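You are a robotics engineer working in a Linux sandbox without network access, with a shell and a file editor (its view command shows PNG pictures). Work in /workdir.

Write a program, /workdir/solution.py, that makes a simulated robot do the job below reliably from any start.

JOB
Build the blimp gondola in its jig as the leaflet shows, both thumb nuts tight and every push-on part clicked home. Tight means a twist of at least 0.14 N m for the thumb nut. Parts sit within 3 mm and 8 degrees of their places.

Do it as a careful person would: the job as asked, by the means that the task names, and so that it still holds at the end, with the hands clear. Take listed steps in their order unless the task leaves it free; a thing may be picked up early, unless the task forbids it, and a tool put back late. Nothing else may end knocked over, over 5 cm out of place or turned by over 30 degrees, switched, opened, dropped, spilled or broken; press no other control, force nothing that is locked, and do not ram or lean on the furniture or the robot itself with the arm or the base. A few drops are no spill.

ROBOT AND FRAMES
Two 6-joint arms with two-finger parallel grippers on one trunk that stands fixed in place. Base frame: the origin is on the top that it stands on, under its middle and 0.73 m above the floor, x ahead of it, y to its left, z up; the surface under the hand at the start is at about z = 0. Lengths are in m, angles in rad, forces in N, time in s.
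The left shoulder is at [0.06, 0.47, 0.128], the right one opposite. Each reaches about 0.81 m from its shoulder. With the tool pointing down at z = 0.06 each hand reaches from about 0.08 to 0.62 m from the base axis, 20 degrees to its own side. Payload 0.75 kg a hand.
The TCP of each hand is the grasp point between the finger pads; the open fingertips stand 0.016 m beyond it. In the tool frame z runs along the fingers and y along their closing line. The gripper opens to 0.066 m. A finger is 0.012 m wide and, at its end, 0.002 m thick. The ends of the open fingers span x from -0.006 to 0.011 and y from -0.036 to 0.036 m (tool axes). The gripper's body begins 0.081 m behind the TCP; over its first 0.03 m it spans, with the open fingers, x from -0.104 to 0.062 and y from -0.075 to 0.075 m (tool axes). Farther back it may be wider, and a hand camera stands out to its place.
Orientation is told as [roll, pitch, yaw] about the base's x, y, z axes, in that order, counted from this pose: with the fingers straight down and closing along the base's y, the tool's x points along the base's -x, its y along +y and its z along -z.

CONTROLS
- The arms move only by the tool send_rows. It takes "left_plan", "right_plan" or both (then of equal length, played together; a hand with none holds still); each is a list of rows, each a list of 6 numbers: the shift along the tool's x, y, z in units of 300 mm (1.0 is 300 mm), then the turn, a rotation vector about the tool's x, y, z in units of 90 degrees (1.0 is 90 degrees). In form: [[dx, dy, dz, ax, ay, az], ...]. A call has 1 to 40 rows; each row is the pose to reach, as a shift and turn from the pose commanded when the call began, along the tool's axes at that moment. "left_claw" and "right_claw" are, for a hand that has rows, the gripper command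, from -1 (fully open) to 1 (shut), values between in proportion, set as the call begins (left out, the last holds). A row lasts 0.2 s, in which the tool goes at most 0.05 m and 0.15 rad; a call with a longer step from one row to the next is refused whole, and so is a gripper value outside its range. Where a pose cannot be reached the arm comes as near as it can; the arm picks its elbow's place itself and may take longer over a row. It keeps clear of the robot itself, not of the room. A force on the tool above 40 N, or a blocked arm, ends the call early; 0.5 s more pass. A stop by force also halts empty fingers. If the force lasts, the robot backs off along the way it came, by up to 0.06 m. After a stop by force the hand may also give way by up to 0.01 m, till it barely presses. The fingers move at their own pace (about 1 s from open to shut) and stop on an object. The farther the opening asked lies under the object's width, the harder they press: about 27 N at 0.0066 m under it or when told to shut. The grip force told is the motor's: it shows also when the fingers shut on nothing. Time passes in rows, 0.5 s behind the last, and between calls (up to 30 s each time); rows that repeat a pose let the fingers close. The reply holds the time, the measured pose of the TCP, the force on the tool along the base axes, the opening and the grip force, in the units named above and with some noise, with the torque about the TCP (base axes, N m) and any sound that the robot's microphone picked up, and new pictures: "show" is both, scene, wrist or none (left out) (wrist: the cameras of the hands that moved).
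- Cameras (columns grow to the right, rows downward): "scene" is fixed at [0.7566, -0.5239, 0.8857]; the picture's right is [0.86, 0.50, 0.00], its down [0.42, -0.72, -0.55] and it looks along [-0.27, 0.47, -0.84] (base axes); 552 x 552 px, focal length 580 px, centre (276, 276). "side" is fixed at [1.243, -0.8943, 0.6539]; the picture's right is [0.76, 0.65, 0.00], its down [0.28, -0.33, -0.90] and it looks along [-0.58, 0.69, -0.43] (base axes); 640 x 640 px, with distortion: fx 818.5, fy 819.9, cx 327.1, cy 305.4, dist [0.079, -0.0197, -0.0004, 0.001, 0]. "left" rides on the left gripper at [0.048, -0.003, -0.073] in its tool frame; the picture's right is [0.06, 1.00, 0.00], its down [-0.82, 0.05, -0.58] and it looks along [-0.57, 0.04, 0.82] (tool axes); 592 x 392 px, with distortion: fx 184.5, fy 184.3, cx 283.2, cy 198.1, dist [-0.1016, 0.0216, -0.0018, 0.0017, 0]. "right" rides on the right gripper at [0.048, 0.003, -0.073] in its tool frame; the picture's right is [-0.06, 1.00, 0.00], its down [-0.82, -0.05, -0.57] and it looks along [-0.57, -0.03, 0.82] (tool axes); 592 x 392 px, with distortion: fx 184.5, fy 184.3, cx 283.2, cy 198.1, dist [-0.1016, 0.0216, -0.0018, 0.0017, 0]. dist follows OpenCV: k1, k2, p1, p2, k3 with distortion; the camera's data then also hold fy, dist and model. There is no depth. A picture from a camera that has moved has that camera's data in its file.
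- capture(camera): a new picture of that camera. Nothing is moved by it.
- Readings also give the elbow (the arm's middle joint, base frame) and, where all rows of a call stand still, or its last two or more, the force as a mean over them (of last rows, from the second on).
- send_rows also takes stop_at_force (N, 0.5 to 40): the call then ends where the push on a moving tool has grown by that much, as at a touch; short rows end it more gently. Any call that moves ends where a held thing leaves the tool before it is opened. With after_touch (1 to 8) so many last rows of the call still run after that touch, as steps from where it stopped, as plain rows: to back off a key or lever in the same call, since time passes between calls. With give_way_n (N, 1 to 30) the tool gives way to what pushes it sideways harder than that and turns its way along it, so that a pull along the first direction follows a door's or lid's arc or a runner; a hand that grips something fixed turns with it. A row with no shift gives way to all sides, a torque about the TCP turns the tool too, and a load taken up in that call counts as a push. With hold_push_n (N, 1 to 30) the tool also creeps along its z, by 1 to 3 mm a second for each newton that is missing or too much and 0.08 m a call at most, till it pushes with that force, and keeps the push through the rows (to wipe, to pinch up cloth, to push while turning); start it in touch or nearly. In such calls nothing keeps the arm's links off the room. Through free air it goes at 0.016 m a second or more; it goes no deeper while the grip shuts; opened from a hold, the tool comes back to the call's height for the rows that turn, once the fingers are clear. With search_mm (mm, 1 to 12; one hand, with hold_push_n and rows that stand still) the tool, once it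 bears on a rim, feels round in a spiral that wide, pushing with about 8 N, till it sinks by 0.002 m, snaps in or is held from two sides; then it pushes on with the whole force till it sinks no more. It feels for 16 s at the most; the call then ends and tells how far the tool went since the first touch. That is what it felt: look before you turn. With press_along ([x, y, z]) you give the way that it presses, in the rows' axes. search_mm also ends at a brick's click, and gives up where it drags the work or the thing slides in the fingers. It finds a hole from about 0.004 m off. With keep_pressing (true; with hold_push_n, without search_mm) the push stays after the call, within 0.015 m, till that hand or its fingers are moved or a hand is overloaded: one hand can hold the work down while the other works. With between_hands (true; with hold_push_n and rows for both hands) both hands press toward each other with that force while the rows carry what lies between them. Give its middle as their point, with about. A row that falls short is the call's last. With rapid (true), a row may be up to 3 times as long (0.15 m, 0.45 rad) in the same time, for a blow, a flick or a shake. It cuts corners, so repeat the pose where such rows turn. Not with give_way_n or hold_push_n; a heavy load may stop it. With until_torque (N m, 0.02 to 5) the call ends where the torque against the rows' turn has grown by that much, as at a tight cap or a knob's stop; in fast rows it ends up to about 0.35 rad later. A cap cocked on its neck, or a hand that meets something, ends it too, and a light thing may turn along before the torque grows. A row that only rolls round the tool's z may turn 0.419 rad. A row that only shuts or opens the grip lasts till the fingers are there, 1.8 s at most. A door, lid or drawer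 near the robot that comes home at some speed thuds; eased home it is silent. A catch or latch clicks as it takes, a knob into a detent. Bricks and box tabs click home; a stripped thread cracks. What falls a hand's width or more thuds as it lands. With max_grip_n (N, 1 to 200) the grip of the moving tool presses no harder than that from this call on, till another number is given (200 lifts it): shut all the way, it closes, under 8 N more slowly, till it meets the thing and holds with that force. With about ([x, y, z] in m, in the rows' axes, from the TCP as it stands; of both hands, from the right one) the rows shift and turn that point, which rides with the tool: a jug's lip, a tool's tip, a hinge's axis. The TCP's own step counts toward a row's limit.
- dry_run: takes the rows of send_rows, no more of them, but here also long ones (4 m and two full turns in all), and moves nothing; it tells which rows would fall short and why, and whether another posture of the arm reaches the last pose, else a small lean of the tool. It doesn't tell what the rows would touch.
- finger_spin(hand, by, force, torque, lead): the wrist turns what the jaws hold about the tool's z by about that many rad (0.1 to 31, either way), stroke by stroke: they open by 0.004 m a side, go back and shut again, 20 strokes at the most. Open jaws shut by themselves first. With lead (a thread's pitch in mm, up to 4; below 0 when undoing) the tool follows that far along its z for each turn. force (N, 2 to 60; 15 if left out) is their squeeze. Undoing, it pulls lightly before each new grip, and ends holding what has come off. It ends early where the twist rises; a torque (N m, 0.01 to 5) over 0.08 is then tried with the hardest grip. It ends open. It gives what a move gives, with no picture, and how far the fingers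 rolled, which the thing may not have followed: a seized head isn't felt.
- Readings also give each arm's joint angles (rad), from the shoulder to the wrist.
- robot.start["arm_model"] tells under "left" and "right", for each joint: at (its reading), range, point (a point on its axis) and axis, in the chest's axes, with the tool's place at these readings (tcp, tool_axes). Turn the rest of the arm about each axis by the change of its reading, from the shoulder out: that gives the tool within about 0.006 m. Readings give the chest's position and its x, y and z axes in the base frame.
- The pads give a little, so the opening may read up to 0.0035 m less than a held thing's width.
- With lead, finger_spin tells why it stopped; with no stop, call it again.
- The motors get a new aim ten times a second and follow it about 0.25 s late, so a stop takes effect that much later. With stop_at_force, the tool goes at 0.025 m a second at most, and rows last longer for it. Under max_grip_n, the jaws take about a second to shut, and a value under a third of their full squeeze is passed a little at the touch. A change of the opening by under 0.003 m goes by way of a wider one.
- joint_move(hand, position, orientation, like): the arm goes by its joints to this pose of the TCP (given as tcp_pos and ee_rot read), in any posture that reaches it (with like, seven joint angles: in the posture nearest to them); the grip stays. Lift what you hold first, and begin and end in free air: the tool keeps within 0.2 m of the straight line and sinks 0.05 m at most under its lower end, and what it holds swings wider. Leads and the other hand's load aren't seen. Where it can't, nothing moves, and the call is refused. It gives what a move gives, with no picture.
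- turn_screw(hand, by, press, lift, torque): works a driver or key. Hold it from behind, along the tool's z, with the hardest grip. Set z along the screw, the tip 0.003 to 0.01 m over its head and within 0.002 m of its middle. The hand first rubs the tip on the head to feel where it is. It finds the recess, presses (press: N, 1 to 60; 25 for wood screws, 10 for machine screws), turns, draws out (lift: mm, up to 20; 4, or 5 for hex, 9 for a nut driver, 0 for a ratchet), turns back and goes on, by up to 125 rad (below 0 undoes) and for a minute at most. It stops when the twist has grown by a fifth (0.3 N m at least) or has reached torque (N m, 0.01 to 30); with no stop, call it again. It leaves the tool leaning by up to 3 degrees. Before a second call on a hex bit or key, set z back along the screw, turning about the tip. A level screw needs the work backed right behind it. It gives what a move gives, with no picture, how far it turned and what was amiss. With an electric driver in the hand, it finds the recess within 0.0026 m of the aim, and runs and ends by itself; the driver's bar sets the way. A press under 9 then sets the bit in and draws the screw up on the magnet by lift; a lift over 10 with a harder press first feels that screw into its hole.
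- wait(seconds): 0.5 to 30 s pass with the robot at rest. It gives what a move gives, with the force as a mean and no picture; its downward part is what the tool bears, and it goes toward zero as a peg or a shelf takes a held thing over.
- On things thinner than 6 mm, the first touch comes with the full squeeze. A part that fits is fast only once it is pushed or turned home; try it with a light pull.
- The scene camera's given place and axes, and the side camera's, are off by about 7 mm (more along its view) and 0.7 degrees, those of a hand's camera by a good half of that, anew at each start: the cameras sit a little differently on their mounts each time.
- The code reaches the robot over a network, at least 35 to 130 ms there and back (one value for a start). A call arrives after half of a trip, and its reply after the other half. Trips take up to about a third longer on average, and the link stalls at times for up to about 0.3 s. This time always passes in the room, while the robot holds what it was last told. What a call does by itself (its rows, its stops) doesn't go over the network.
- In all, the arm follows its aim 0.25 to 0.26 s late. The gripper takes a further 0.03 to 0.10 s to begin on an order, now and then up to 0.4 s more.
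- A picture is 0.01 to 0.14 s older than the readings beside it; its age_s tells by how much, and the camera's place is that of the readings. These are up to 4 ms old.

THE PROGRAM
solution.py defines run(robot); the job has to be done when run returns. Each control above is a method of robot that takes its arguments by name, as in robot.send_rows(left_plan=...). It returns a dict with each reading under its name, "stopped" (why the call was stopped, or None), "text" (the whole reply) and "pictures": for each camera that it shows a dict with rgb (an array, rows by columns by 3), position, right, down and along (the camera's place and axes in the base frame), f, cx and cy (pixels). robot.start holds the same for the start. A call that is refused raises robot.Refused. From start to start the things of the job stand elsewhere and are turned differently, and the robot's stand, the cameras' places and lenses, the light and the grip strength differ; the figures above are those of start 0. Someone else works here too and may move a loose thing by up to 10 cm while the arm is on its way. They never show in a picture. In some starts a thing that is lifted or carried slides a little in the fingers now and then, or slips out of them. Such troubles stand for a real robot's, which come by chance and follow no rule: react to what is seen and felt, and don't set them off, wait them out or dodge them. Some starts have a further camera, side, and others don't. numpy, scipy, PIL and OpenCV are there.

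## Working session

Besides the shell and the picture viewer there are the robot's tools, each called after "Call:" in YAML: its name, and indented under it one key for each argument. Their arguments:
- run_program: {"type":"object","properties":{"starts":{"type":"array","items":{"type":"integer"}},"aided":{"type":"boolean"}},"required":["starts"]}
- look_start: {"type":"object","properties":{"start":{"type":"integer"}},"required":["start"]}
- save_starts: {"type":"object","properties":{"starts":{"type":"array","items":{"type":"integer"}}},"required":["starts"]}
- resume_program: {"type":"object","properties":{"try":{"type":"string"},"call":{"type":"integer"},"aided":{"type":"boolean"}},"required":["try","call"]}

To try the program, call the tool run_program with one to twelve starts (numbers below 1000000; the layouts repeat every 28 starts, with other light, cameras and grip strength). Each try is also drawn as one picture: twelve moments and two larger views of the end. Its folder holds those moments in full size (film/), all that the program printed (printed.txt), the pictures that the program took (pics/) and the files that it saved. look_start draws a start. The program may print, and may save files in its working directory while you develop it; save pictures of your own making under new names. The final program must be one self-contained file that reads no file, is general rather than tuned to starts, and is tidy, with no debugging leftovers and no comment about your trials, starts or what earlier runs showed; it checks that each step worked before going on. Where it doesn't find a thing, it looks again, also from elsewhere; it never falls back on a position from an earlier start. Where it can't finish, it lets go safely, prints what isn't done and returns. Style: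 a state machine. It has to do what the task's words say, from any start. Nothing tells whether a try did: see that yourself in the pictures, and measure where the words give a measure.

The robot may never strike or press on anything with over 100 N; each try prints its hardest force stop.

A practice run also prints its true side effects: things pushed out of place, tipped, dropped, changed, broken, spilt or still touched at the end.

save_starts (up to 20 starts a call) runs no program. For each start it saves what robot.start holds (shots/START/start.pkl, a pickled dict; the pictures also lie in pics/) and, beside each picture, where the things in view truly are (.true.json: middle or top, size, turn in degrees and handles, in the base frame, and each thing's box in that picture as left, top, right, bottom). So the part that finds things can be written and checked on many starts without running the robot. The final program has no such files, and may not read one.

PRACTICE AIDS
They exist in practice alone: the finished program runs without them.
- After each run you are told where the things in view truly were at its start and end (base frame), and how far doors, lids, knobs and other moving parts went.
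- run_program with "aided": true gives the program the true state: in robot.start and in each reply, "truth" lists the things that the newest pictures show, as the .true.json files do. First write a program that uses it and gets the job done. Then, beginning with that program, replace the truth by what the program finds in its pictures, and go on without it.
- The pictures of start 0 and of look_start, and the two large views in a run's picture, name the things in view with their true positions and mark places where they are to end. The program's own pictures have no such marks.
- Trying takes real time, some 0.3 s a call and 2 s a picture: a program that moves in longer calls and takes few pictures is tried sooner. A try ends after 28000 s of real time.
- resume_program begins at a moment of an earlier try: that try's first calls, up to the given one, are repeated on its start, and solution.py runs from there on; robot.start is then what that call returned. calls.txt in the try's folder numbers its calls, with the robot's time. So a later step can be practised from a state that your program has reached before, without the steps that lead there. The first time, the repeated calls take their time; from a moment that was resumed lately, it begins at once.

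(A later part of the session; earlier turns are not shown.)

```bash
cd /workdir; cat src/m_job.py
```

```text
LOOKOUTS = [(0.44, 0.22, 0.18, -0.9, 0.0), (0.50, 0.16, 0.14, -0.1, 0.3), (0.44, 0.12, 0.15, -1.7, 0.0),
            (0.38, 0.34, 0.15, -1.3, -0.25), (0.36, 0.40, 0.16, 0.0, -0.15), (0.54, 0.38, 0.14, 0.6, 0.15)]

# A part's place on its base and the depth to which it goes in or on, in mm.
Step = collections.namedtuple("Step", "name kind base place depth finish")
STEPS = [
    Step("hull", "hull", "jig", (0, 0, 8), 10, "lay"),
    Step("battery", "battery", "hull", (-24, 0, 20), 10, "lay"),
    Step("port slug", "slug", "hull", (66, 13, 16), 14, "lay"),
    Step("starboard slug", "slug", "hull", (66, -13, 16), 14, "lay"),
    Step("rear spacer", "spacer", "hull", (-66, 0, 30), 27, "lay"),
    Step("front spacer", "spacer", "hull", (18, 0, 30), 27, "lay"),
    Step("boom", "boom", "hull", (40, 0, 22), 8, "push"),
    Step("board", "board", "hull", (-24, 0, 46), 11, "lay"),
    Step("rear nut", "nut", "hull", (-66, 0, 48), 9, "screw"),
    Step("front nut", "nut", "hull", (18, 0, 48), 9, "screw"),
    Step("fin", "fin", "hull", (-99.4, 0, 24), 12, "push"),
    Step("camera", "camera", "hull", (94, 0, 18), 8, "push"),
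    Step("gyro", "gyro", "board", (-14, 0, 2), 8, "push"),
    Step("radio", "radio", "board", (14, 0, 2), 8, "push"),
    Step("green pod", "green pod", "boom", (0, -100, 12), 10, "push"),
    Step("red pod", "red pod", "boom", (0, 100, 12), 10, "push"),
    Step("starboard duct", "duct", "green pod", (0, 0, 14), 17, "lay"),
    Step("port duct", "duct", "red pod", (0, 0, 14), 17, "lay"),
    Step("black propeller", "black propeller", "green pod", (0, 0, 31.5), 9.5, "push"),
    Step("orange propeller", "orange propeller", "red pod", (0, 0, 31.5), 9.5, "push"),
]
PUSHES = {"lay": (5, 8), "push": (7, 11, 15, 19, 23, 27, 31)}
ASIDES = np.array([(0, 0), (0, 0), (0.8, 0), (-0.4, 0.7), (-0.4, -0.7)])
TIGHT, OVERTIGHT = 0.14, 0.3
MOST_SETBACKS = 10
IN_HAND = np.diag([0.012, 0.025, 0.012, 0.001, 0.0003, 0.001]) ** 2
SLID = np.diag([0.02, 0.08, 0.02, 0.003, 0.0003, 0.003]) ** 2
IN_JIG = np.diag([0.001, 0.001, 0.005, 0.0005, 0.0005, 0.0001]) ** 2
JOGGED = np.diag([0.02, 0.02, 0.015, 0.002, 0.002, 0.002]) ** 2


class Job:
    """The state machine: each state is a method that returns the next one."""

    def __init__(self, robot):
        self.robot, self.world = robot, World(robot.start)
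        self.arms = {hand: Arm(robot, self.world, hand) for hand in HANDS}
        self.mat, self.clutter = np.zeros(MAP_SIZE, bool), np.zeros(MAP_SIZE, np.int16)
        self.steps, self.fitted, self.accessible, self.shunned, self.clues = list(STEPS), {}, set(), [], []
        self.thing = self.move = self.arm = None
        self.attempts = self.setbacks = 0

    # What is known of the table

    def kit(self):
        parted = any(thing.kind == "stand" for thing in self.world.things)
        return ["jig"] + [step.kind for step in STEPS if step.kind != "fin"] + (["stand", "fin"] if parted else ["fin in stand"])

    def loose(self, kind):
        return [thing for thing in self.world.things if thing.kind == kind and thing not in self.fitted.values()]

    def gondola(self):
        return [thing for name, thing in self.fitted.items() if name != "jig"]

    def goal(self, index=0):
        """The place of the part for one of the steps ahead."""
        places = {name: thing.pose for name, thing in self.fitted.items()}
        for step in self.steps[:index + 1]:
            places[step.name] = places[step.base] @ frame(None, np.array(step.place) * MM)
        return places[self.steps[index].name]

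    def space(self, without=None, ahead=0):
        """The table without one thing, and with the parts of so many steps ahead in their places."""
        bodies = [(thing.shape, thing.pose) for thing in self.world.things if thing.hand is None and thing is not without]
        bodies += [(SHAPES[step.kind], self.goal(index)) for index, step in enumerate(self.steps[:ahead])]
        return Space(bodies, self.world.leaflet, self.clutter, max([0] + [self.world.where(thing)[1, 3] for thing in self.world.things]))

    def register(self):
        """Books newly found things."""
        for thing in list(self.world.things):
            if thing.kind == "fin in stand":
                thing.kind, thing.shape = "stand", SHAPES["stand"]
                self.world.put_on(Thing("fin"), raised(thing.pose, 0.018), flat_doubt(0.001, 0.02), thing)
            if thing.kind == "jig":
                self.fitted["jig"] = thing

    def look(self, reply):
        """Takes in the working hand's picture and tells how well it shows the part."""
        thing, hand = self.thing, self.arm.hand
        astray = flat_doubt(0.004, 0.15 * (period(thing.kind) > 0)) + JOGGED * (thing.pose[2, 3] > 0.004)
        suspects = [([thing], SLID if thing.hand else astray), (self.gondola(), JOGGED)]
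        return self.world.observe(hand, View(reply["pictures"][hand]), suspects).get(thing, 0.0)

    def shoot(self, space, hand, joints):
        """Takes a picture with a hand's camera from these joint angles."""
        self.take_turn(hand)
        reply = self.arm.travel(space, joints, FULL_OPENING, show="wrist")
        self.world.observe(hand, View(reply["pictures"][hand]))
        return Shot(hand, reply["pictures"][hand], reply)

    def shoot_scene(self):
        self.take_turn(None)
        return Shot("scene", self.robot.capture(camera="scene")["pictures"]["scene"], self.world.reading)

    def feel_free(self):
        """After a touch, the part may sit otherwise in the fingers and the gondola otherwise in the jig."""
        self.world.loosen([self.thing], IN_HAND)
        self.world.loosen(self.gondola(), IN_JIG)

    def take_turn(self, hand):
        """Parks every arm but this one."""
        for arm in self.arms.values():
            if arm.hand != hand and np.abs(arm.joints() - PARKED).max() > 0.1:
                self.arm = arm
                arm.travel(self.space(), PARKED)
        self.arm = self.arms.get(hand, self.arm)

    def target(self):
        """Where the held part is to go, turned as the plan has it."""
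        if not self.move.final:
            return self.move.target
        goal, spacing = self.goal(), period(self.thing.kind)
        yaw = yaw_of(inverse(goal) @ self.move.target)
        return goal @ flat(0, 0, np.round(yaw / spacing) * spacing if spacing else yaw)

    def over_target(self, height, aside=(0, 0)):
        """The tool's pose when the part is so many mm above and beside its target."""
        return shifted(self.target(), np.r_[aside, height] * MM) @ inverse(self.thing.pose)

    def offset(self):
        """How far the part is from its target, in mm along the base axes."""
        return (self.world.where(self.thing) - self.target())[:3, 3] / MM

    # The states

    def survey(self):
        """Looks the whole table over, which also shows the errors of arms and cameras."""
        world, view = self.world, View(self.robot.start["pictures"]["scene"])
        world.leaflet = find_leaflet(view, view.told)[1]
        shots = [self.shoot_scene()]
        view = View(shots[0].picture)
        for _, kind, pose in discover(view, view.told, missing(world, self.kit()), world.bodies("scene")):
            world.spot(Thing(kind), pose, "scene", view)
        world.observe("scene", view)
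        space = self.space()
        for (hand, side), (x, y, z, heading, lean) in itertools.product(zip(HANDS, (1, -1)), LOOKOUTS):
            goal = solve(hand, aimed((x, side * y, z), side * heading, lean))
            if space.room_for(hand, goal[None], forward(hand, goal)[None], *hand_points(FULL_OPENING))[0] == 3:
                shots.append(self.shoot(space, hand, goal))
        world.leaflet = find_leaflet(view, world.camera("scene", view))[1]
        take_stock(world, shots, self.kit(), list(world.things))
        self.mat, self.clutter = chart(world, shots)
        self.register()
        trace("missing", missing(world, self.kit()))
        return self.search if missing(world, self.kit()) else self.choose

    def search(self):
        """Looks for what is missing: where it was last, where something lies unexplained, then anywhere."""
        world, space = self.world, self.space()
        unexplained = RANDOM.permutation(np.argwhere(self.clutter[110:1230, 220:760]))[:2, ::-1] * MM + MAP_ORIGIN + [0.22, 0.11]
        anywhere = RANDOM.permutation(list(itertools.product((0.36, 0.62), (-0.32, -0.05, 0.2, 0.45)))) + RANDOM.normal(0, 0.02, (8, 2))
        for count, spot in enumerate([*self.clues, *unexplained, *anywhere]):
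            lookouts = [plan_lookout(world, space, spot, turn) for turn in RANDOM.normal([-0.8, 0, 0.8], 0.15)]
            shots = [self.shoot(space, hand, joints) for hand, joints in lookouts if joints is not None]
            known = len(world.things)
            take_stock(world, shots + ([self.shoot_scene()] if count == 1 else []), self.kit(), least=0.5)
            for thing in world.things[known:]:
                cv2.circle(self.clutter, map_cells(thing.pose[:3, 3]).tolist(), round(thing.shape.radius / MM) + 15, 0, -1)
            self.register()
            trace("searched", spot, len(shots), missing(world, self.kit()))
            if not missing(world, self.kit()):
                break
        else:
            self.setbacks += 3
        self.clues = []
        return self.choose

    def choose(self):
        """Plans the next move: the part for the next step, unless another must first be got out of the way."""
        if not self.steps or self.setbacks > MOST_SETBACKS:
            return self.finish
        step = self.steps[0]
        if "jig" not in self.fitted:
            raise Setback("the jig wasn't found")
        if step.name in self.fitted:
            return self.screw
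        plans, parts = self.plans_to_make_way(), self.loose(step.kind)
        started = [thing for thing in parts if np.linalg.norm((thing.pose - self.goal())[:3, 3]) < 0.02]
        for thing in [] if plans else started or parts:
            space = self.space(thing)
            plans.append((*plan_move(self.world, space, space, thing, self.goal(), self.mat, self.shunned), thing))
        cost, move, thing = min(plans, key=lambda plan: plan[0], default=(np.inf, None, None))
        if np.isinf(cost):
            raise Setback(f"no {step.kind} was found within reach")
        trace("=== plan", step.name, thing.kind, round(cost, 1), move.hand, move.grasp.hold[:4], round(np.degrees(move.grasp.lean)), move.source[:2, 3] * 1e3, move.target[:2, 3] * 1e3, move.final)
        self.thing, self.move, self.attempts, thing.pose = thing, move, 0, move.source
        return self.approach

    def plans_to_make_way(self):
        """Plans that move a part from where the growing gondola would shut it in."""
        jig, plans = self.fitted["jig"], []
        for kind, index in {step.kind: index for index, step in enumerate(self.steps)}.items():
            for thing in self.loose(kind) if index else ():
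                if thing not in self.accessible and jig.shape.gap((inverse(jig.pose) @ thing.pose)[:3, 3]) < 0.12:
                    now, later, grasps = self.space(thing), self.space(thing, index), grasps_of(kind)
                    own = np.tile([grasp.cost for grasp in grasps], len(HANDS))
                    costs = [(Options(self.world, space, kind, grasps, [thing.pose]).costs + own).min() for space in (now, later)]
                    if costs[1] > costs[0] + 2.4:
                        plans.append((*plan_move(self.world, now, later, thing, self.goal(index), self.mat, self.shunned), thing))
                    elif np.isfinite(costs[1]):
                        self.accessible.add(thing)
        return [plan for plan in plans if np.isfinite(plan[0])]

    def approach(self):
        """Brings the open hand over the part and makes sure that it is there."""
        thing, grasp = self.thing, self.move.grasp
        self.take_turn(self.move.hand)
        self.world.loosen([thing], flat_doubt(0.001, 0.02 * (period(thing.kind) > 0)))
        hover = self.world.joints_for(self.arm.hand, raised(thing.pose @ grasp.tool, HOVER))
        seen = self.look(self.arm.travel(self.space(), hover, grasp.opening, show="wrist"))
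        if seen > 0.1:
            close = np.clip(thing.shape.high[2] - grasp.hold.z * MM + 0.003, 0.008, 0.025)
            seen = self.look(self.arm.glide(raised(thing.pose @ grasp.tool, close), show="wrist"))
        if seen <= 0.1:
            raise Setback(f"the {thing.kind} isn't where it was")
        return self.grip

    def grip(self):
        """Takes hold of the part and lifts it."""
        arm, thing, grasp = self.arm, self.thing, self.move.grasp
        tool = thing.pose @ grasp.tool
        arm.glide(raised(tool, 0.003))
        for _ in range(3):
            if arm.miss(tool)[1] > 0.008:
                raise Setback(f"the fingers didn't come down beside the {thing.kind}")
            arm.glide(tool)
            trace("grip miss", np.array(arm.miss(tool)) * 1e3)
            if max(arm.miss(tool)) < 0.0013:
                break
        slip = twist_between(np.eye(4), inverse(tool) @ arm.tool()) * [0, 1, 0, 1, 0, 1]
        arm.set_fingers(0.0)
        if not arm.holds(grasp.width):
            raise Setback(f"the fingers closed to {arm.width():.4f} m on the {thing.kind}")
        self.world.put(thing, inverse(grasp.tool @ nudged(np.eye(4), slip)), IN_HAND, arm.hand)
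        before = thing.pose  # dev
        self.look(arm.glide(raised(arm.tool(), HOVER), show="wrist"))
        trace("in hand change", twist_between(before, thing.pose) * [57, 57, 57, 1e3, 1e3, 1e3])
        return self.carry

    def carry(self):
        """Brings the part over its target."""
        depth = self.steps[0].depth if self.move.final else 0
        hover = self.world.joints_for(self.arm.hand, self.over_target(depth + 22))
        reply = self.arm.travel(self.space(), hover, show="wrist")
        if not self.arm.holds(self.move.grasp.width):
            raise Setback(f"the {self.thing.kind} has left the fingers")
        self.world.loosen([self.thing], IN_HAND / 4)
        self.look(reply)
        trace("hover", self.offset())
        return self.insert if self.move.final else self.set_down

    def set_down(self):
        """Puts the part down for a new grasp."""
        arm, thing = self.arm, self.thing
        arm.glide(self.over_target(4))
        arm.glide(self.over_target(-2), free=False)
        arm.relax()
        trace("on mat", self.offset())
        pose = self.world.where(thing)
        arm.set_fingers(self.move.grasp.opening)
        self.world.put(thing, flat(*pose[:2, 3], yaw_of(pose), self.target()[2, 3]), flat_doubt(0.002, 0.03 * (period(thing.kind) > 0)))
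        self.look(arm.glide(raised(arm.tool(), HOVER + 0.005), show="wrist"))
        return self.choose

    def insert(self):
        """Lines the part up over its place and gets it started there."""
        arm, step = self.arm, self.steps[0]
        if self.attempts == len(ASIDES):
            raise Setback(f"the {step.name} didn't go in")
        aside, self.attempts, arm.heard = ASIDES[self.attempts], self.attempts + 1, ""
        self.look(arm.glide(self.over_target(step.depth + 6), show="wrist"))
        trace("near", self.offset())
        for _ in range(3):
            arm.glide(self.over_target(step.depth + 2.5, aside))
            trace("nearer", self.offset())
            if np.linalg.norm(self.offset()[:2] - aside) < 0.8:
                break
        arm.glide(self.over_target(step.depth - 4.5, aside), step=0.003, free=False)
        trace("entering", self.offset())
        for coax in (arm.press, arm.search):
            if self.offset()[2] > step.depth - 2.5:
                coax(6)
                trace(coax.__name__, self.offset())
                if not arm.anchored:
                    self.feel_free()
                    self.look(arm.relax(show="wrist"))
                    trace("seen", self.offset())
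        if self.offset()[2] > step.depth - 2.5:
            return self.insert
        return self.release if step.finish == "screw" else self.seat

    def seat(self):
        """Pushes the part home, and no harder than it takes."""
        arm, step = self.arm, self.steps[0]
        arm.glide(self.over_target(-1), step=0.004, free=False)
        trace("down", self.offset())
        for force in PUSHES[step.finish]:
            if "snap" not in arm.heard and (step.finish == "push" or force == 5 or self.offset()[2] > 1.5):
                arm.press(force)
                trace("pressed", force, self.offset())
        self.feel_free()
        self.look(arm.relax(show="wrist"))
        trace("seen", self.offset())
        home = "snap" in arm.heard if step.finish == "push" else self.offset()[2] < 2.5
        return self.release if home else self.insert

    def release(self):
        """Lets go of the part in the gondola and makes sure that it stays there."""
        arm, step, thing = self.arm, self.steps[0], self.thing
        height = self.offset()[2] * (step.finish == "screw")
        arm.relax()
        arm.set_fingers(self.move.grasp.release)
        doubt = np.diag([0.004, 0.004, 0.01 * (period(thing.kind) > 0), 0.0005, 0.0005, 0.0007]) ** 2
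        self.world.put_on(thing, raised(self.target(), height * MM), doubt, self.fitted[step.base])
        seen = self.look(arm.glide(raised(arm.tool(), HOVER + 0.005), show="wrist"))
        trace("released", self.offset(), seen)
        if step.finish != "push" and np.linalg.norm(self.offset() - height * UP) > 2.8:
            raise Setback(f"the {step.name} didn't stay in its place")
        self.fitted[step.name] = thing
        return self.screw if step.finish == "screw" else self.next_step

    def screw(self):
        """Runs the nut down stroke by stroke, turning the hand about the stud, till it is tight."""
        nut, twists = self.thing, []
        cost, hand, grasp, yaws = plan_strokes(self.world, self.space(nut), self.goal())
        trace("=== strokes", round(cost, 1), hand, grasp.hold.z, round(np.degrees(grasp.lean)), np.degrees(yaws[[0, -1]]))
        if np.isinf(cost):
            raise Setback("no hand can turn the nut")
        self.take_turn(hand)
        arm, tight = self.arm, 0

        def height():
            return (nut.pose - self.goal())[2, 3]

        def stroke(lower=0.0):
            return [raised(self.goal(), height() - lower) @ flat(0, 0, yaw) @ grasp.tool for yaw in yaws]

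        arm.travel(self.space(), self.world.joints_for(hand, raised(stroke()[0], 0.025)), grasp.opening)
        while tight < 2:
            if len(twists) * np.ptp(yaws) > 12 * 2 * np.pi:
                raise Setback("the nut doesn't get tight")
            self.world.loosen([nut], np.diag([0, 0, 0, 0, 0, 0.0007]) ** 2)
            if len(twists) % 2 == 0:
                self.world.loosen(self.gondola(), IN_JIG)
                self.look(arm.glide(stroke()[0], show="wrist"))
            arm.set_fingers(0.0)
            if not arm.holds(grasp.width):
                raise Setback(f"the fingers closed to {arm.width():.4f} m on the nut")
            reply = arm.sweep(stroke(0.001), rapid=True, until_torque=OVERTIGHT)
            lever = (arm.tool() - self.goal())[:3, 3]
            twists.append((reply[hand + "_torque"] + np.cross(lever, reply[hand + "_wrist_force"]))[2])
            resisted = reply["stopped"] or twists[-1] - min(np.median(twists[:5]), 0.06) >= TIGHT
            tight = tight + 1 if resisted and height() < 0.002 else 0
            turned = (yaw_of(stroke()[0]) - yaw_of(arm.tool()) + 0.5) % (2 * np.pi) - 0.5
            trace("stroke", len(twists), "height", round(height() * 1e3, 2), "turned", round(np.degrees(turned)), "twist", round(twists[-1], 2), tight)
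            if reply["stopped"]:
                arm.anchor()
            arm.set_fingers(grasp.opening)
            arm.sweep(stroke()[max(round(turned / (yaws[0] - yaws[1])), 0)::-1], rapid=True)
        self.look(arm.glide(raised(arm.tool(), HOVER), show="wrist"))
        trace("screwed", height() * 1e3)
        return self.next_step

    def next_step(self):
        self.steps.pop(0)
        self.shunned, self.setbacks, self.thing, self.move = [], 0, None, None
        return self.choose

    def recover(self):
        """Gets the hand clear. A part that it still holds goes back to where it lay; one that has gone is looked for."""
        arm, thing, move, world = self.arm, self.thing, self.move, self.world
        if thing is not None and thing.hand and arm.holds(move.grasp.width):
            arm.glide(raised(arm.tool(), 0.03))
            self.shunned.append(move)
            self.move = move._replace(target=move.source, final=False)
            return self.carry
        lost = thing is not None and thing.hand is not None
        if lost:
            self.clues = [arm.tool()[:2, 3], move.source[:2, 3]]
            world.forget(thing)
        if arm.tool()[2, 3] < 0.14:
            arm.set_fingers(move.grasp.opening if move else FULL_OPENING)
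            reply = arm.glide(raised(arm.tool(), 0.03), show="wrist")
            if thing in world.things and self.look(reply) < 0.2:
                self.clues = [thing.pose[:2, 3]] * 2
                for gone in [thing] + self.loose("stand") * (thing.kind == "fin"):
                    world.forget(gone)
            elif thing in world.things:
                self.shunned.append(move)
        if thing not in world.things:
            self.fitted = {name: other for name, other in self.fitted.items() if other is not thing}
            self.thing = self.move = None
        if not self.mat.any():
            return self.survey
        return self.search if missing(world, self.kit()) else self.choose

    def let_go(self):
        """Opens the hand as low as it gets, when nothing else has helped."""
        with contextlib.suppress(Setback):
            if self.arm.load():
                self.arm.glide(raised(self.arm.tool(), -self.world.where(self.thing)[2, 3]), free=False, stop_at_force=12)
        self.arm.set_fingers(FULL_OPENING)
        self.arm.glide(raised(self.arm.tool(), HOVER))
        return self.finish

    def finish(self):
        self.take_turn(None)

    def advance(self, state):
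        """Runs one state and returns the next."""
        try:
            return state()
        except (Setback, self.robot.Refused) as setback:
            print(f"Setback: {setback}.")
            trace("SETBACK", setback)
            self.setbacks += 1
            if state in (self.let_go, self.finish):
                return None
            return self.recover if self.setbacks <= MOST_SETBACKS + 2 else self.let_go


def run(robot):
    job = Job(robot)
    state = job.survey
    while state is not None:
        state = job.advance(state)
    print("Not done: " + ", ".join(step.name for step in job.steps) if job.steps else "The gondola is built.")
```

```bash
cd /workdir; cat src/j_arm.py src/i_planning.py
```

```text
PARKED = np.array([0.0, -0.45, 1.65, 0.0, 1.6, 0.0])
STIFFNESS = np.array([250.0, 245.0, 310.0, 110.0, 110.0, 110.0])
SAG = np.radians([[0, 0, 0], [2.6, 2.2, 0.9], [0, 1.25, 0.5], [0, 0, 0], [0, 0, 0.8], [0, 0, 0]])
DEAD_BAND = np.radians([0.12, 0.13, 0.1, 0.12, 0.14, 0.13])


def command_for(hand, joints, way=0.0):
    """What soft joints must be told to end at these angles, each coming in the given way (-1 to 1)."""
    elbow, wrist, tool = links(hand, joints)
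    sag = SAG @ np.diff([SHOULDERS[hand], elbow, wrist, tool[:3, 3]], axis=0) @ [np.cos(joints[0]), np.sin(joints[0]), 0]
    return joints - sag + way * (DEAD_BAND + 0.52 * np.abs(sag))


def jacobian(hand, joints):
    tool = forward(hand, joints)
    return np.transpose([twist_between(tool, forward(hand, joints + step)) for step in np.eye(6) * 1e-5]) / 1e-5


class Setback(Exception):
    """Something didn't go as it should, and the step has to be taken up anew."""


class Arm:
    """Moves one arm, and keeps track of the joint angles that it was last told."""

    def __init__(self, robot, world, hand):
        self.robot, self.world, self.hand = robot, world, hand
        self.command, self.anchored, self.trim = command_for(hand, self.joints()), False, np.zeros(3)
        self.heard = ""

    def joints(self):
        return solve(self.hand, tool_in(self.world.reading, self.hand))

    def tool(self):
        return self.world.tool(self.hand)

    def width(self):
        return self.world.reading[self.hand + "_grip_width"]

    def holds(self, width):
        return -0.005 < self.width() - width < 0.003 and self.world.reading[self.hand + "_grasp_force"] > 5

    def load(self):
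        return next((thing for thing in self.world.things if thing.hand == self.hand), None)

    def call(self, control, **arguments):
        reply = getattr(self.robot, control)(**arguments)
        self.world.note(reply)
        self.heard += "".join(line for line in reply["text"].splitlines() if line.startswith("heard"))
        return reply

    def anchor(self):
        """Rows are relative, so after a stop or a push the command is pinned down by an absolute move."""
        self.command = command_for(self.hand, self.joints())
        pose = forward(self.hand, self.command)
        self.call("joint_move", hand=self.hand, position=pose[:3, 3].tolist(),
                  orientation=Rotation.from_matrix(pose[:3, :3] @ TOOL_DOWN).as_euler("xyz").tolist(),
                  like=list(self.world.reading[self.hand + "_joint angles"]))
        self.anchored = True

    def play(self, path, opening=None, **options):
        """Commands these joint angles row by row."""
        if opening is not None:
            options[self.hand + "_claw"] = float(np.clip(1 - 2 * opening / FULL_OPENING, -1, 1))
        while True:
            start, before, rows = inverse(forward(self.hand, self.command)), self.joints(), []
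            for joints in path[:40]:
                twist = twist_between(np.eye(4), start @ forward(self.hand, joints))
                if np.linalg.norm(twist[:3]) > 2.6:
                    break
                rows.append(np.r_[twist[3:] / 0.3, twist[:3] / (np.pi / 2)].tolist())
            self.command, path, was = path[len(rows) - 1], path[len(rows):], self.command
            shown = {} if not path else {"show": "none"}
            reply = self.call("send_rows", **{self.hand + "_plan": rows, **options, **shown})
            if reply["stopped"] or "hold_push_n" in options:
                self.command, self.anchored = was + self.joints() - before, False
            if reply["stopped"] and "hold_push_n" not in options and "until_torque" not in options:
                raise Setback(f"the {self.hand} arm was stopped: {reply['stopped']}")
            if reply["stopped"] or not path:
                return reply

    def riding(self, opening):
        """Points on the hand and on what it holds, with the room that each needs."""
        points, grades = hand_points(opening)
        thing = self.load()
        if thing is not None:
            more = apply(thing.pose, thing.shape.points[::1 + len(thing.shape.points) // 200])
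            points, grades = np.vstack([points, more]), np.r_[grades, np.ones(len(more), int)]
        return points, grades

    def travel(self, space, goal, opening=None, **options):
        """Goes to joint angles by the lowest arch that clears everything."""
        if not self.anchored:
            self.anchor()
        start, (points, grades) = self.joints(), self.riding(opening or self.width())

        def lifted(joints, height):
            while apply(forward(self.hand, joints), points)[:, 2].min() < height and joints[1] > -1.0:
                joints = joints - [0, 0.02, 0, 0, 0, 0]
            return joints

        for height in (0.09, 0.11, 0.13, 0.16, 0.2, 0.25, 0.3, 0.36):
            first, second = lifted(start, height), lifted(goal, height)
            way = np.array(rows_between(self.hand, first, second, 0.008, 0.04))
            lower = way + [0, 0.025, 0, 0, 0, 0]
            tools = np.array([forward(self.hand, joints) for joints in lower])
            if tools[:, 2, 3].min() > height - 0.04 and space.room_for(self.hand, lower, tools, points, grades).min() == 3:
                break
        self.trim = np.zeros(3)
        corners = [self.command, command_for(self.hand, first, np.sign(first - start)), command_for(self.hand, second),
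                   command_for(self.hand, goal, np.sign(goal - second))]
        path = [joints for a, b, step in zip(corners, corners[1:], (0.03, 0.045, 0.025))
                for joints in rows_between(self.hand, a, b, step) + [b]]
        return self.play(path + path[-1:], opening, **options)

    def follow(self, commands, **options):
        path, last = [], self.command
        for joints in commands:
            path, last = path + rows_between(self.hand, last, joints, swing=0.3 if "rapid" in options else 0.135), joints
        return self.play(path, **options)

    def sweep(self, poses, **options):
        """Leads the tool through these poses, one for each row."""
        if not self.anchored:
            self.anchor()
        start, way = self.joints(), self.world.joints_for(self.hand, np.array([self.tool()] + poses))
        recent = way[1:] - way[np.maximum(np.arange(len(poses)) - 3, 0)]
        slopes = jacobian(self.hand, start)
        trim = np.linalg.solve(slopes.T @ slopes + 0.05 ** 2 * np.eye(6), slopes[3:].T @ self.trim)
        commands = [command_for(self.hand, start + joints - way[0], np.clip(change / 0.001, -1, 1)) + trim
                    for joints, change in zip(way[1:], recent)]
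        return self.follow(commands + commands[-1:], **options)

    def glide(self, pose, step=0.008, free=True, **options):
        """Goes straight to a pose of the tool; in free air it learns by how much it misses."""
        if not self.anchored:
            self.anchor()
        here = self.tool()
        twist = twist_between(here, pose)
        count = int(max(np.linalg.norm(twist[3:]) / step, np.linalg.norm(twist[:3]) / 0.05)) + 1
        reply = self.sweep([nudged(here, twist * (k + 1) / count) for k in range(count)], **options)
        if free:
            self.trim += 0.35 * np.clip(pose[:3, 3] - self.tool()[:3, 3], -0.003, 0.003)
        return reply

    def miss(self, pose):
        """How far the tool is from a pose, sideways and in height."""
        offset = pose[:3, 3] - self.tool()[:3, 3]
        return np.hypot(*offset[:2]), abs(offset[2])

    def set_fingers(self, opening, **options):
        return self.play([self.command] * 6, opening, **options)

    def press(self, force, hold=3, **options):
        """Bends the soft joints just so that the tool pushes straight down without tipping."""
        joints = self.joints()
        bend = jacobian(self.hand, joints)[5] * -force / STIFFNESS
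        pushing = command_for(self.hand, joints, np.sign(bend) * 0.4) + bend
        return self.follow(list(np.linspace(self.command, pushing, int(force / 2.5) + 2)[1:]) + [pushing] * hold, **options)

    def relax(self, **options):
        """Takes all push off the tool."""
        if not self.anchored:
            self.anchor()
        resting = command_for(self.hand, self.joints(), [0, 0.5, 0, 0, 0, 0])
        return self.follow(list(np.linspace(self.command, resting, 4)[1:]) + [resting], **options)

    def search(self, force, **options):
        """Feels for the hole whose rim the part bears on."""
        down = -forward(self.hand, self.command)[2, :3]
        return self.play([self.command] * 8, hold_push_n=force, press_along=down.tolist(), search_mm=4, **options)
PAD = np.array([0.0023, 0.0, 0.012])
TIP_CORNERS = np.array([(-0.003, 0, 0.016), (0.008, 0, 0.016)])
LEANS = np.radians([-36, -29, -22, -15, -8, 0, 8, 15, 22, 29, 36, 43, 50, 56, 62])
FULL_OPENING = 0.066
HOVER = 0.04
REGRASP_COST = 3.0

# Where the pads take a part, in mm and degrees; a hold that doesn't fit is good only for moving it on the table.
Hold = collections.namedtuple("Hold", "x y z heading width cost fits", defaults=(0.0, True))
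HOLDS = {
    "hull": [Hold(x, 0, 10, 0, 56, abs(x + 3) / 15) for x in (-33, -18, -3, 12, 27)]
            + [Hold(18, 0, 38, a, 5, 2.5) for a in range(0, 180, 20)],
    "battery": [Hold(x, 0, 13, 0, 34, abs(x) / 10) for x in (-22, -12, 0, 12, 22)] + [Hold(0, 0, 8, 90, 62, 4, False)],
    "slug": [Hold(0, 0, 20, 0, 14)],
    "spacer": [Hold(0, 0, 6, 0, 14), Hold(0, 0, 9, 0, 14, 0.5), Hold(-2, 0, 9, 0, 14, 2, False)],
    "boom": [Hold(0, s * y, 3, 90, 12, y / 40, y > 40) for s in SIDES for y in (5, 20, 48, 70)]
            + [Hold(0, s * 100, 14, a, 8, 2 + abs(a) / 15, False) for s in SIDES for a in (-30, -15, 0, 15, 30)],
    "board": [Hold(x, 0, 2, 0, 50, abs(x) / 10) for x in (-15, 0, 15)] + [Hold(0, 0, 4, 90, 32, 2)],
    "nut": [Hold(0, 0, 3, 0, 22), Hold(0, 0, 5, 0, 22, 0.2), Hold(-3, 0, 6, 0, 22, 2, False)],
    "fin": [Hold(-3, 0, 6, 0, 6), Hold(-6, 0, 16, 0, 6, 1), Hold(-10, 0, 26, 0, 6, 2.5)],
    "camera": [Hold(0, 0, 10, 0, 24), Hold(2, 0, 16, 0, 24, 0.5), Hold(6, 0, 16, 0, 24, 1.2), Hold(6, 0, 19, 0, 24, 2.5),
               Hold(3, 0, 15, 90, 26, 2), Hold(3, 0, 18, 90, 26, 3)],
    "gyro": [Hold(0, 0, 10, 0, 26), Hold(0, 0, 10, 90, 16, 0.5)],
    "green pod": [Hold(0, 0, 4, 0, 24), Hold(0, 0, 17, 0, 18, 1)],
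    "duct": [Hold(0, 0, 10, 0, 58), Hold(0, 0, 16, 0, 58, 0.7)],
    "black propeller": [Hold(0, 0, 9, a, 14, abs(a - 90) / 90) for a in range(0, 180, 15)],
}
HOLDS.update({"radio": HOLDS["gyro"], "red pod": HOLDS["green pod"], "orange propeller": HOLDS["black propeller"]})
Move = collections.namedtuple("Move", "hand grasp source target final")


class Grasp:
    """A pose of the tool in a part's axes, leaning about the closing line, with its lowest tip at the hold's height."""

    def __init__(self, hold, flipped, lean):
        rotation = aimed(np.zeros(3), np.radians(hold.heading) + flipped * np.pi, lean)[:3, :3]
        position = np.array([hold.x, hold.y, hold.z]) * MM
        position -= np.r_[(rotation @ PAD)[:2], (TIP_CORNERS @ rotation[2]).min()]
        self.tool, self.hold, self.lean, self.width = frame(rotation, position), hold, lean, hold.width * MM
        self.opening, self.release = min(self.width + 0.013, FULL_OPENING), self.width + 0.008
        self.cost = hold.cost + (lean / 0.55) ** 2 + 0.5 * (lean < 0)


def grasps_of(kind):
    """All grasps in which a part stays clear of the gripper's body."""
    def clear(grasp):
        x, _, z = apply(inverse(grasp.tool), SHAPES[kind].points).T
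        return ((z > np.where(np.abs(x) < 0.027, -0.055, -0.067)) | (x > 0.068)).all()

    flips = (0, 1) if period(kind) > np.pi else (0,)
    return list(filter(clear, (Grasp(hold, flipped, lean) for hold in HOLDS[kind] for flipped in flips for lean in LEANS)))


def equivalents(spacing):
    """The turns about the vertical that leave a part as good as it was."""
    return np.array([flat(0, 0, yaw) for yaw in np.arange(0, 2 * np.pi - 0.01, spacing or np.pi / 12)])


def tool_costs(world, space, hand, tools, opening):
    """How awkward each of many tool poses is; infinite where the arm can't hold it or come down to it."""
    poses = tools.reshape(-1, 4, 4)
    joints, higher = world.joints_for(hand, poses), world.joints_for(hand, frame(None, UP * HOVER) @ poses)
    costs = np.full(len(joints), np.inf)
    rows = np.flatnonzero(within_limits(joints) & within_limits(higher) & (np.abs(joints - higher).max(1) < 0.6))
    for some in np.array_split(rows, 1 + len(rows) // 1000) if len(rows) else ():
        q, room = joints[some], space.room_for(hand, joints[some], poses[some], *hand_points(opening))
        strain = (np.maximum(0.8 - q[:, 2], 0) / 0.3) ** 2 + (np.maximum(0.6 - q[:, 4], 0) / 0.3) ** 2
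        costs[some] = np.array([np.inf, 2.5, 0.6, 0.0])[room] + strain + 0.3 * q[:, 3] ** 2 + 0.02 * q[:, 5] ** 2
    return costs.reshape(tools.shape[:-2])


class Options:
    """What each hand and grasp costs on a part at each of some poses, turned as suits that grasp best."""

    def __init__(self, world, space, kind, grasps, poses, final=False):
        self.turned = np.asarray(poses)[:, None] @ equivalents(period(kind))
        costs = np.array([tool_costs(world, space, hand, self.turned @ grasp.tool, grasp.release if final else grasp.opening)
                          for hand in HANDS for grasp in grasps])
        self.costs, self.turns = costs.min(-1).T, costs.argmin(-1).T

    def pose(self, place, choice):
        return self.turned[place, self.turns[place, choice]]


def resting_places(space, thing, mat):
    """Poses on the free mat at which a part can be put down, in random order, and a cost for the tight ones."""
    free = cv2.distanceTransform(np.uint8((space.heights == 0) & mat), cv2.DIST_L2, 3) * MM
    outline = thing.shape.points[::1 + len(thing.shape.points) // 150]
    spots = np.array(list(itertools.product(np.arange(0.24, 0.65, 0.02), np.arange(-0.4, 0.45, 0.02), [0])))
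    places = []
    for yaw in np.arange(0, max(period(thing.kind), 1e-3), np.pi / 12):
        cells = map_cells(spots[:, None] + outline @ rot_z(yaw).T)
        gaps = free[cells[..., 1], cells[..., 0]].min(1)
        places += [(x, y, yaw, max(0.025 - gap, 0) * 100) for (x, y, _), gap in zip(spots, gaps) if gap > 0.01]
    return RANDOM.permutation(places)


def plan_move(world, now, later, thing, goal, mat, shunned):
    """The cost of bringing a part to its goal, by way of the table if need be, and the first move of that plan.

    The part is fetched in the space of now and fitted in the space of later; where they differ, it must rest in between.
    """
    grasps = grasps_of(thing.kind)
    choices = list(itertools.product(HANDS, grasps))
    own = np.array([grasp.cost + 3 * sum(hand == move.hand and np.abs(grasp.tool - move.grasp.tool).max() < 0.15 for move in shunned)
                    for hand, grasp in choices])
    first, last = Options(world, now, thing.kind, grasps, [thing.pose]), Options(world, later, thing.kind, grasps, [goal], True)
    fetching, fitting = first.costs[0] + own, np.where([grasp.hold.fits for _, grasp in choices], last.costs[0], np.inf)
    if now is not later:
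        fitting = np.minimum(fitting, 2 * REGRASP_COST)

    def plan(cost, end, place):
        k = (fetching + (fitting if end is last else end.costs[place])).argmin()
        return cost, Move(*choices[k], first.pose(0, k), end.pose(place, k), end is last)

    best = plan((fetching + fitting).min() if now is later else np.inf, last, 0)
    if best[0] < REGRASP_COST + 1.5 or thing.kind == "fin" or np.isinf(fetching.min() + fitting.min()):
        return best
    places, count = resting_places(later, thing, mat), 200000 // len(grasps) // len(equivalents(period(thing.kind)))
    for batch in np.array_split(places, 1 + len(places) // count) if len(places) else ():
        between = Options(world, later, thing.kind, grasps, [flat(x, y, yaw) for x, y, yaw, _ in batch])
        costs, toll = between.costs, REGRASP_COST + batch[:, 3]
        there, onward = (costs + fetching).min(1) + toll, (costs + fitting + own).min(1)
        via = (costs + own + (onward + toll)[:, None]).min(0)
        totals = there + np.minimum(onward, (costs + via).min(1))
        best = min(best, plan(totals.min(), between, totals.argmin()), key=lambda option: option[0])
        if np.isfinite(best[0]):
            break
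    return best


def plan_strokes(world, space, nut):
    """The hand, the grasp and the turns about the stud with which a nut is best screwed down."""
    yaws, plans = np.radians(np.arange(360, -360, -12)), []
    turned = nut @ np.array([flat(0, 0, yaw) for yaw in yaws])
    for hand, grasp in itertools.product(HANDS, grasps_of("nut")):
        costs = tool_costs(world, space, hand, turned @ grasp.tool, grasp.opening)
        for count in (19, 15, 12, 9, 6, 4):
            worst = np.lib.stride_tricks.sliding_window_view(costs, count).max(1)
            plans.append((worst.min() + grasp.cost + 22 / count, hand, grasp, yaws[worst.argmin():][:count]))
    return min(plans, key=lambda plan: plan[0])


def plan_lookout(world, space, spot, turn):
    """The nearer hand, and joint angles at which its camera looks at a spot on the table from one side; None if none."""
    hand = min(HANDS, key=lambda side: np.linalg.norm(spot - SHOULDERS[side][:2]))
    heading = np.arctan2(*(spot - SHOULDERS[hand][:2])[::-1]) + turn
    tools = np.array([aimed(np.r_[spot - back * rot_z(heading)[:2, 0], height], heading, lean) for height in (0.11, 0.15)
                      for back, lean in ((0.05, 0.0), (0.04, -0.2), (0.08, 0.3), (0.12, 0.5), (0.17, 0.6))])
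    costs = tool_costs(world, space, hand, tools, FULL_OPENING) + 0.1 * np.arange(len(tools))
    return hand, world.joints_for(hand, tools[costs.argmin()]) if costs.min() < 2.5 else None
```

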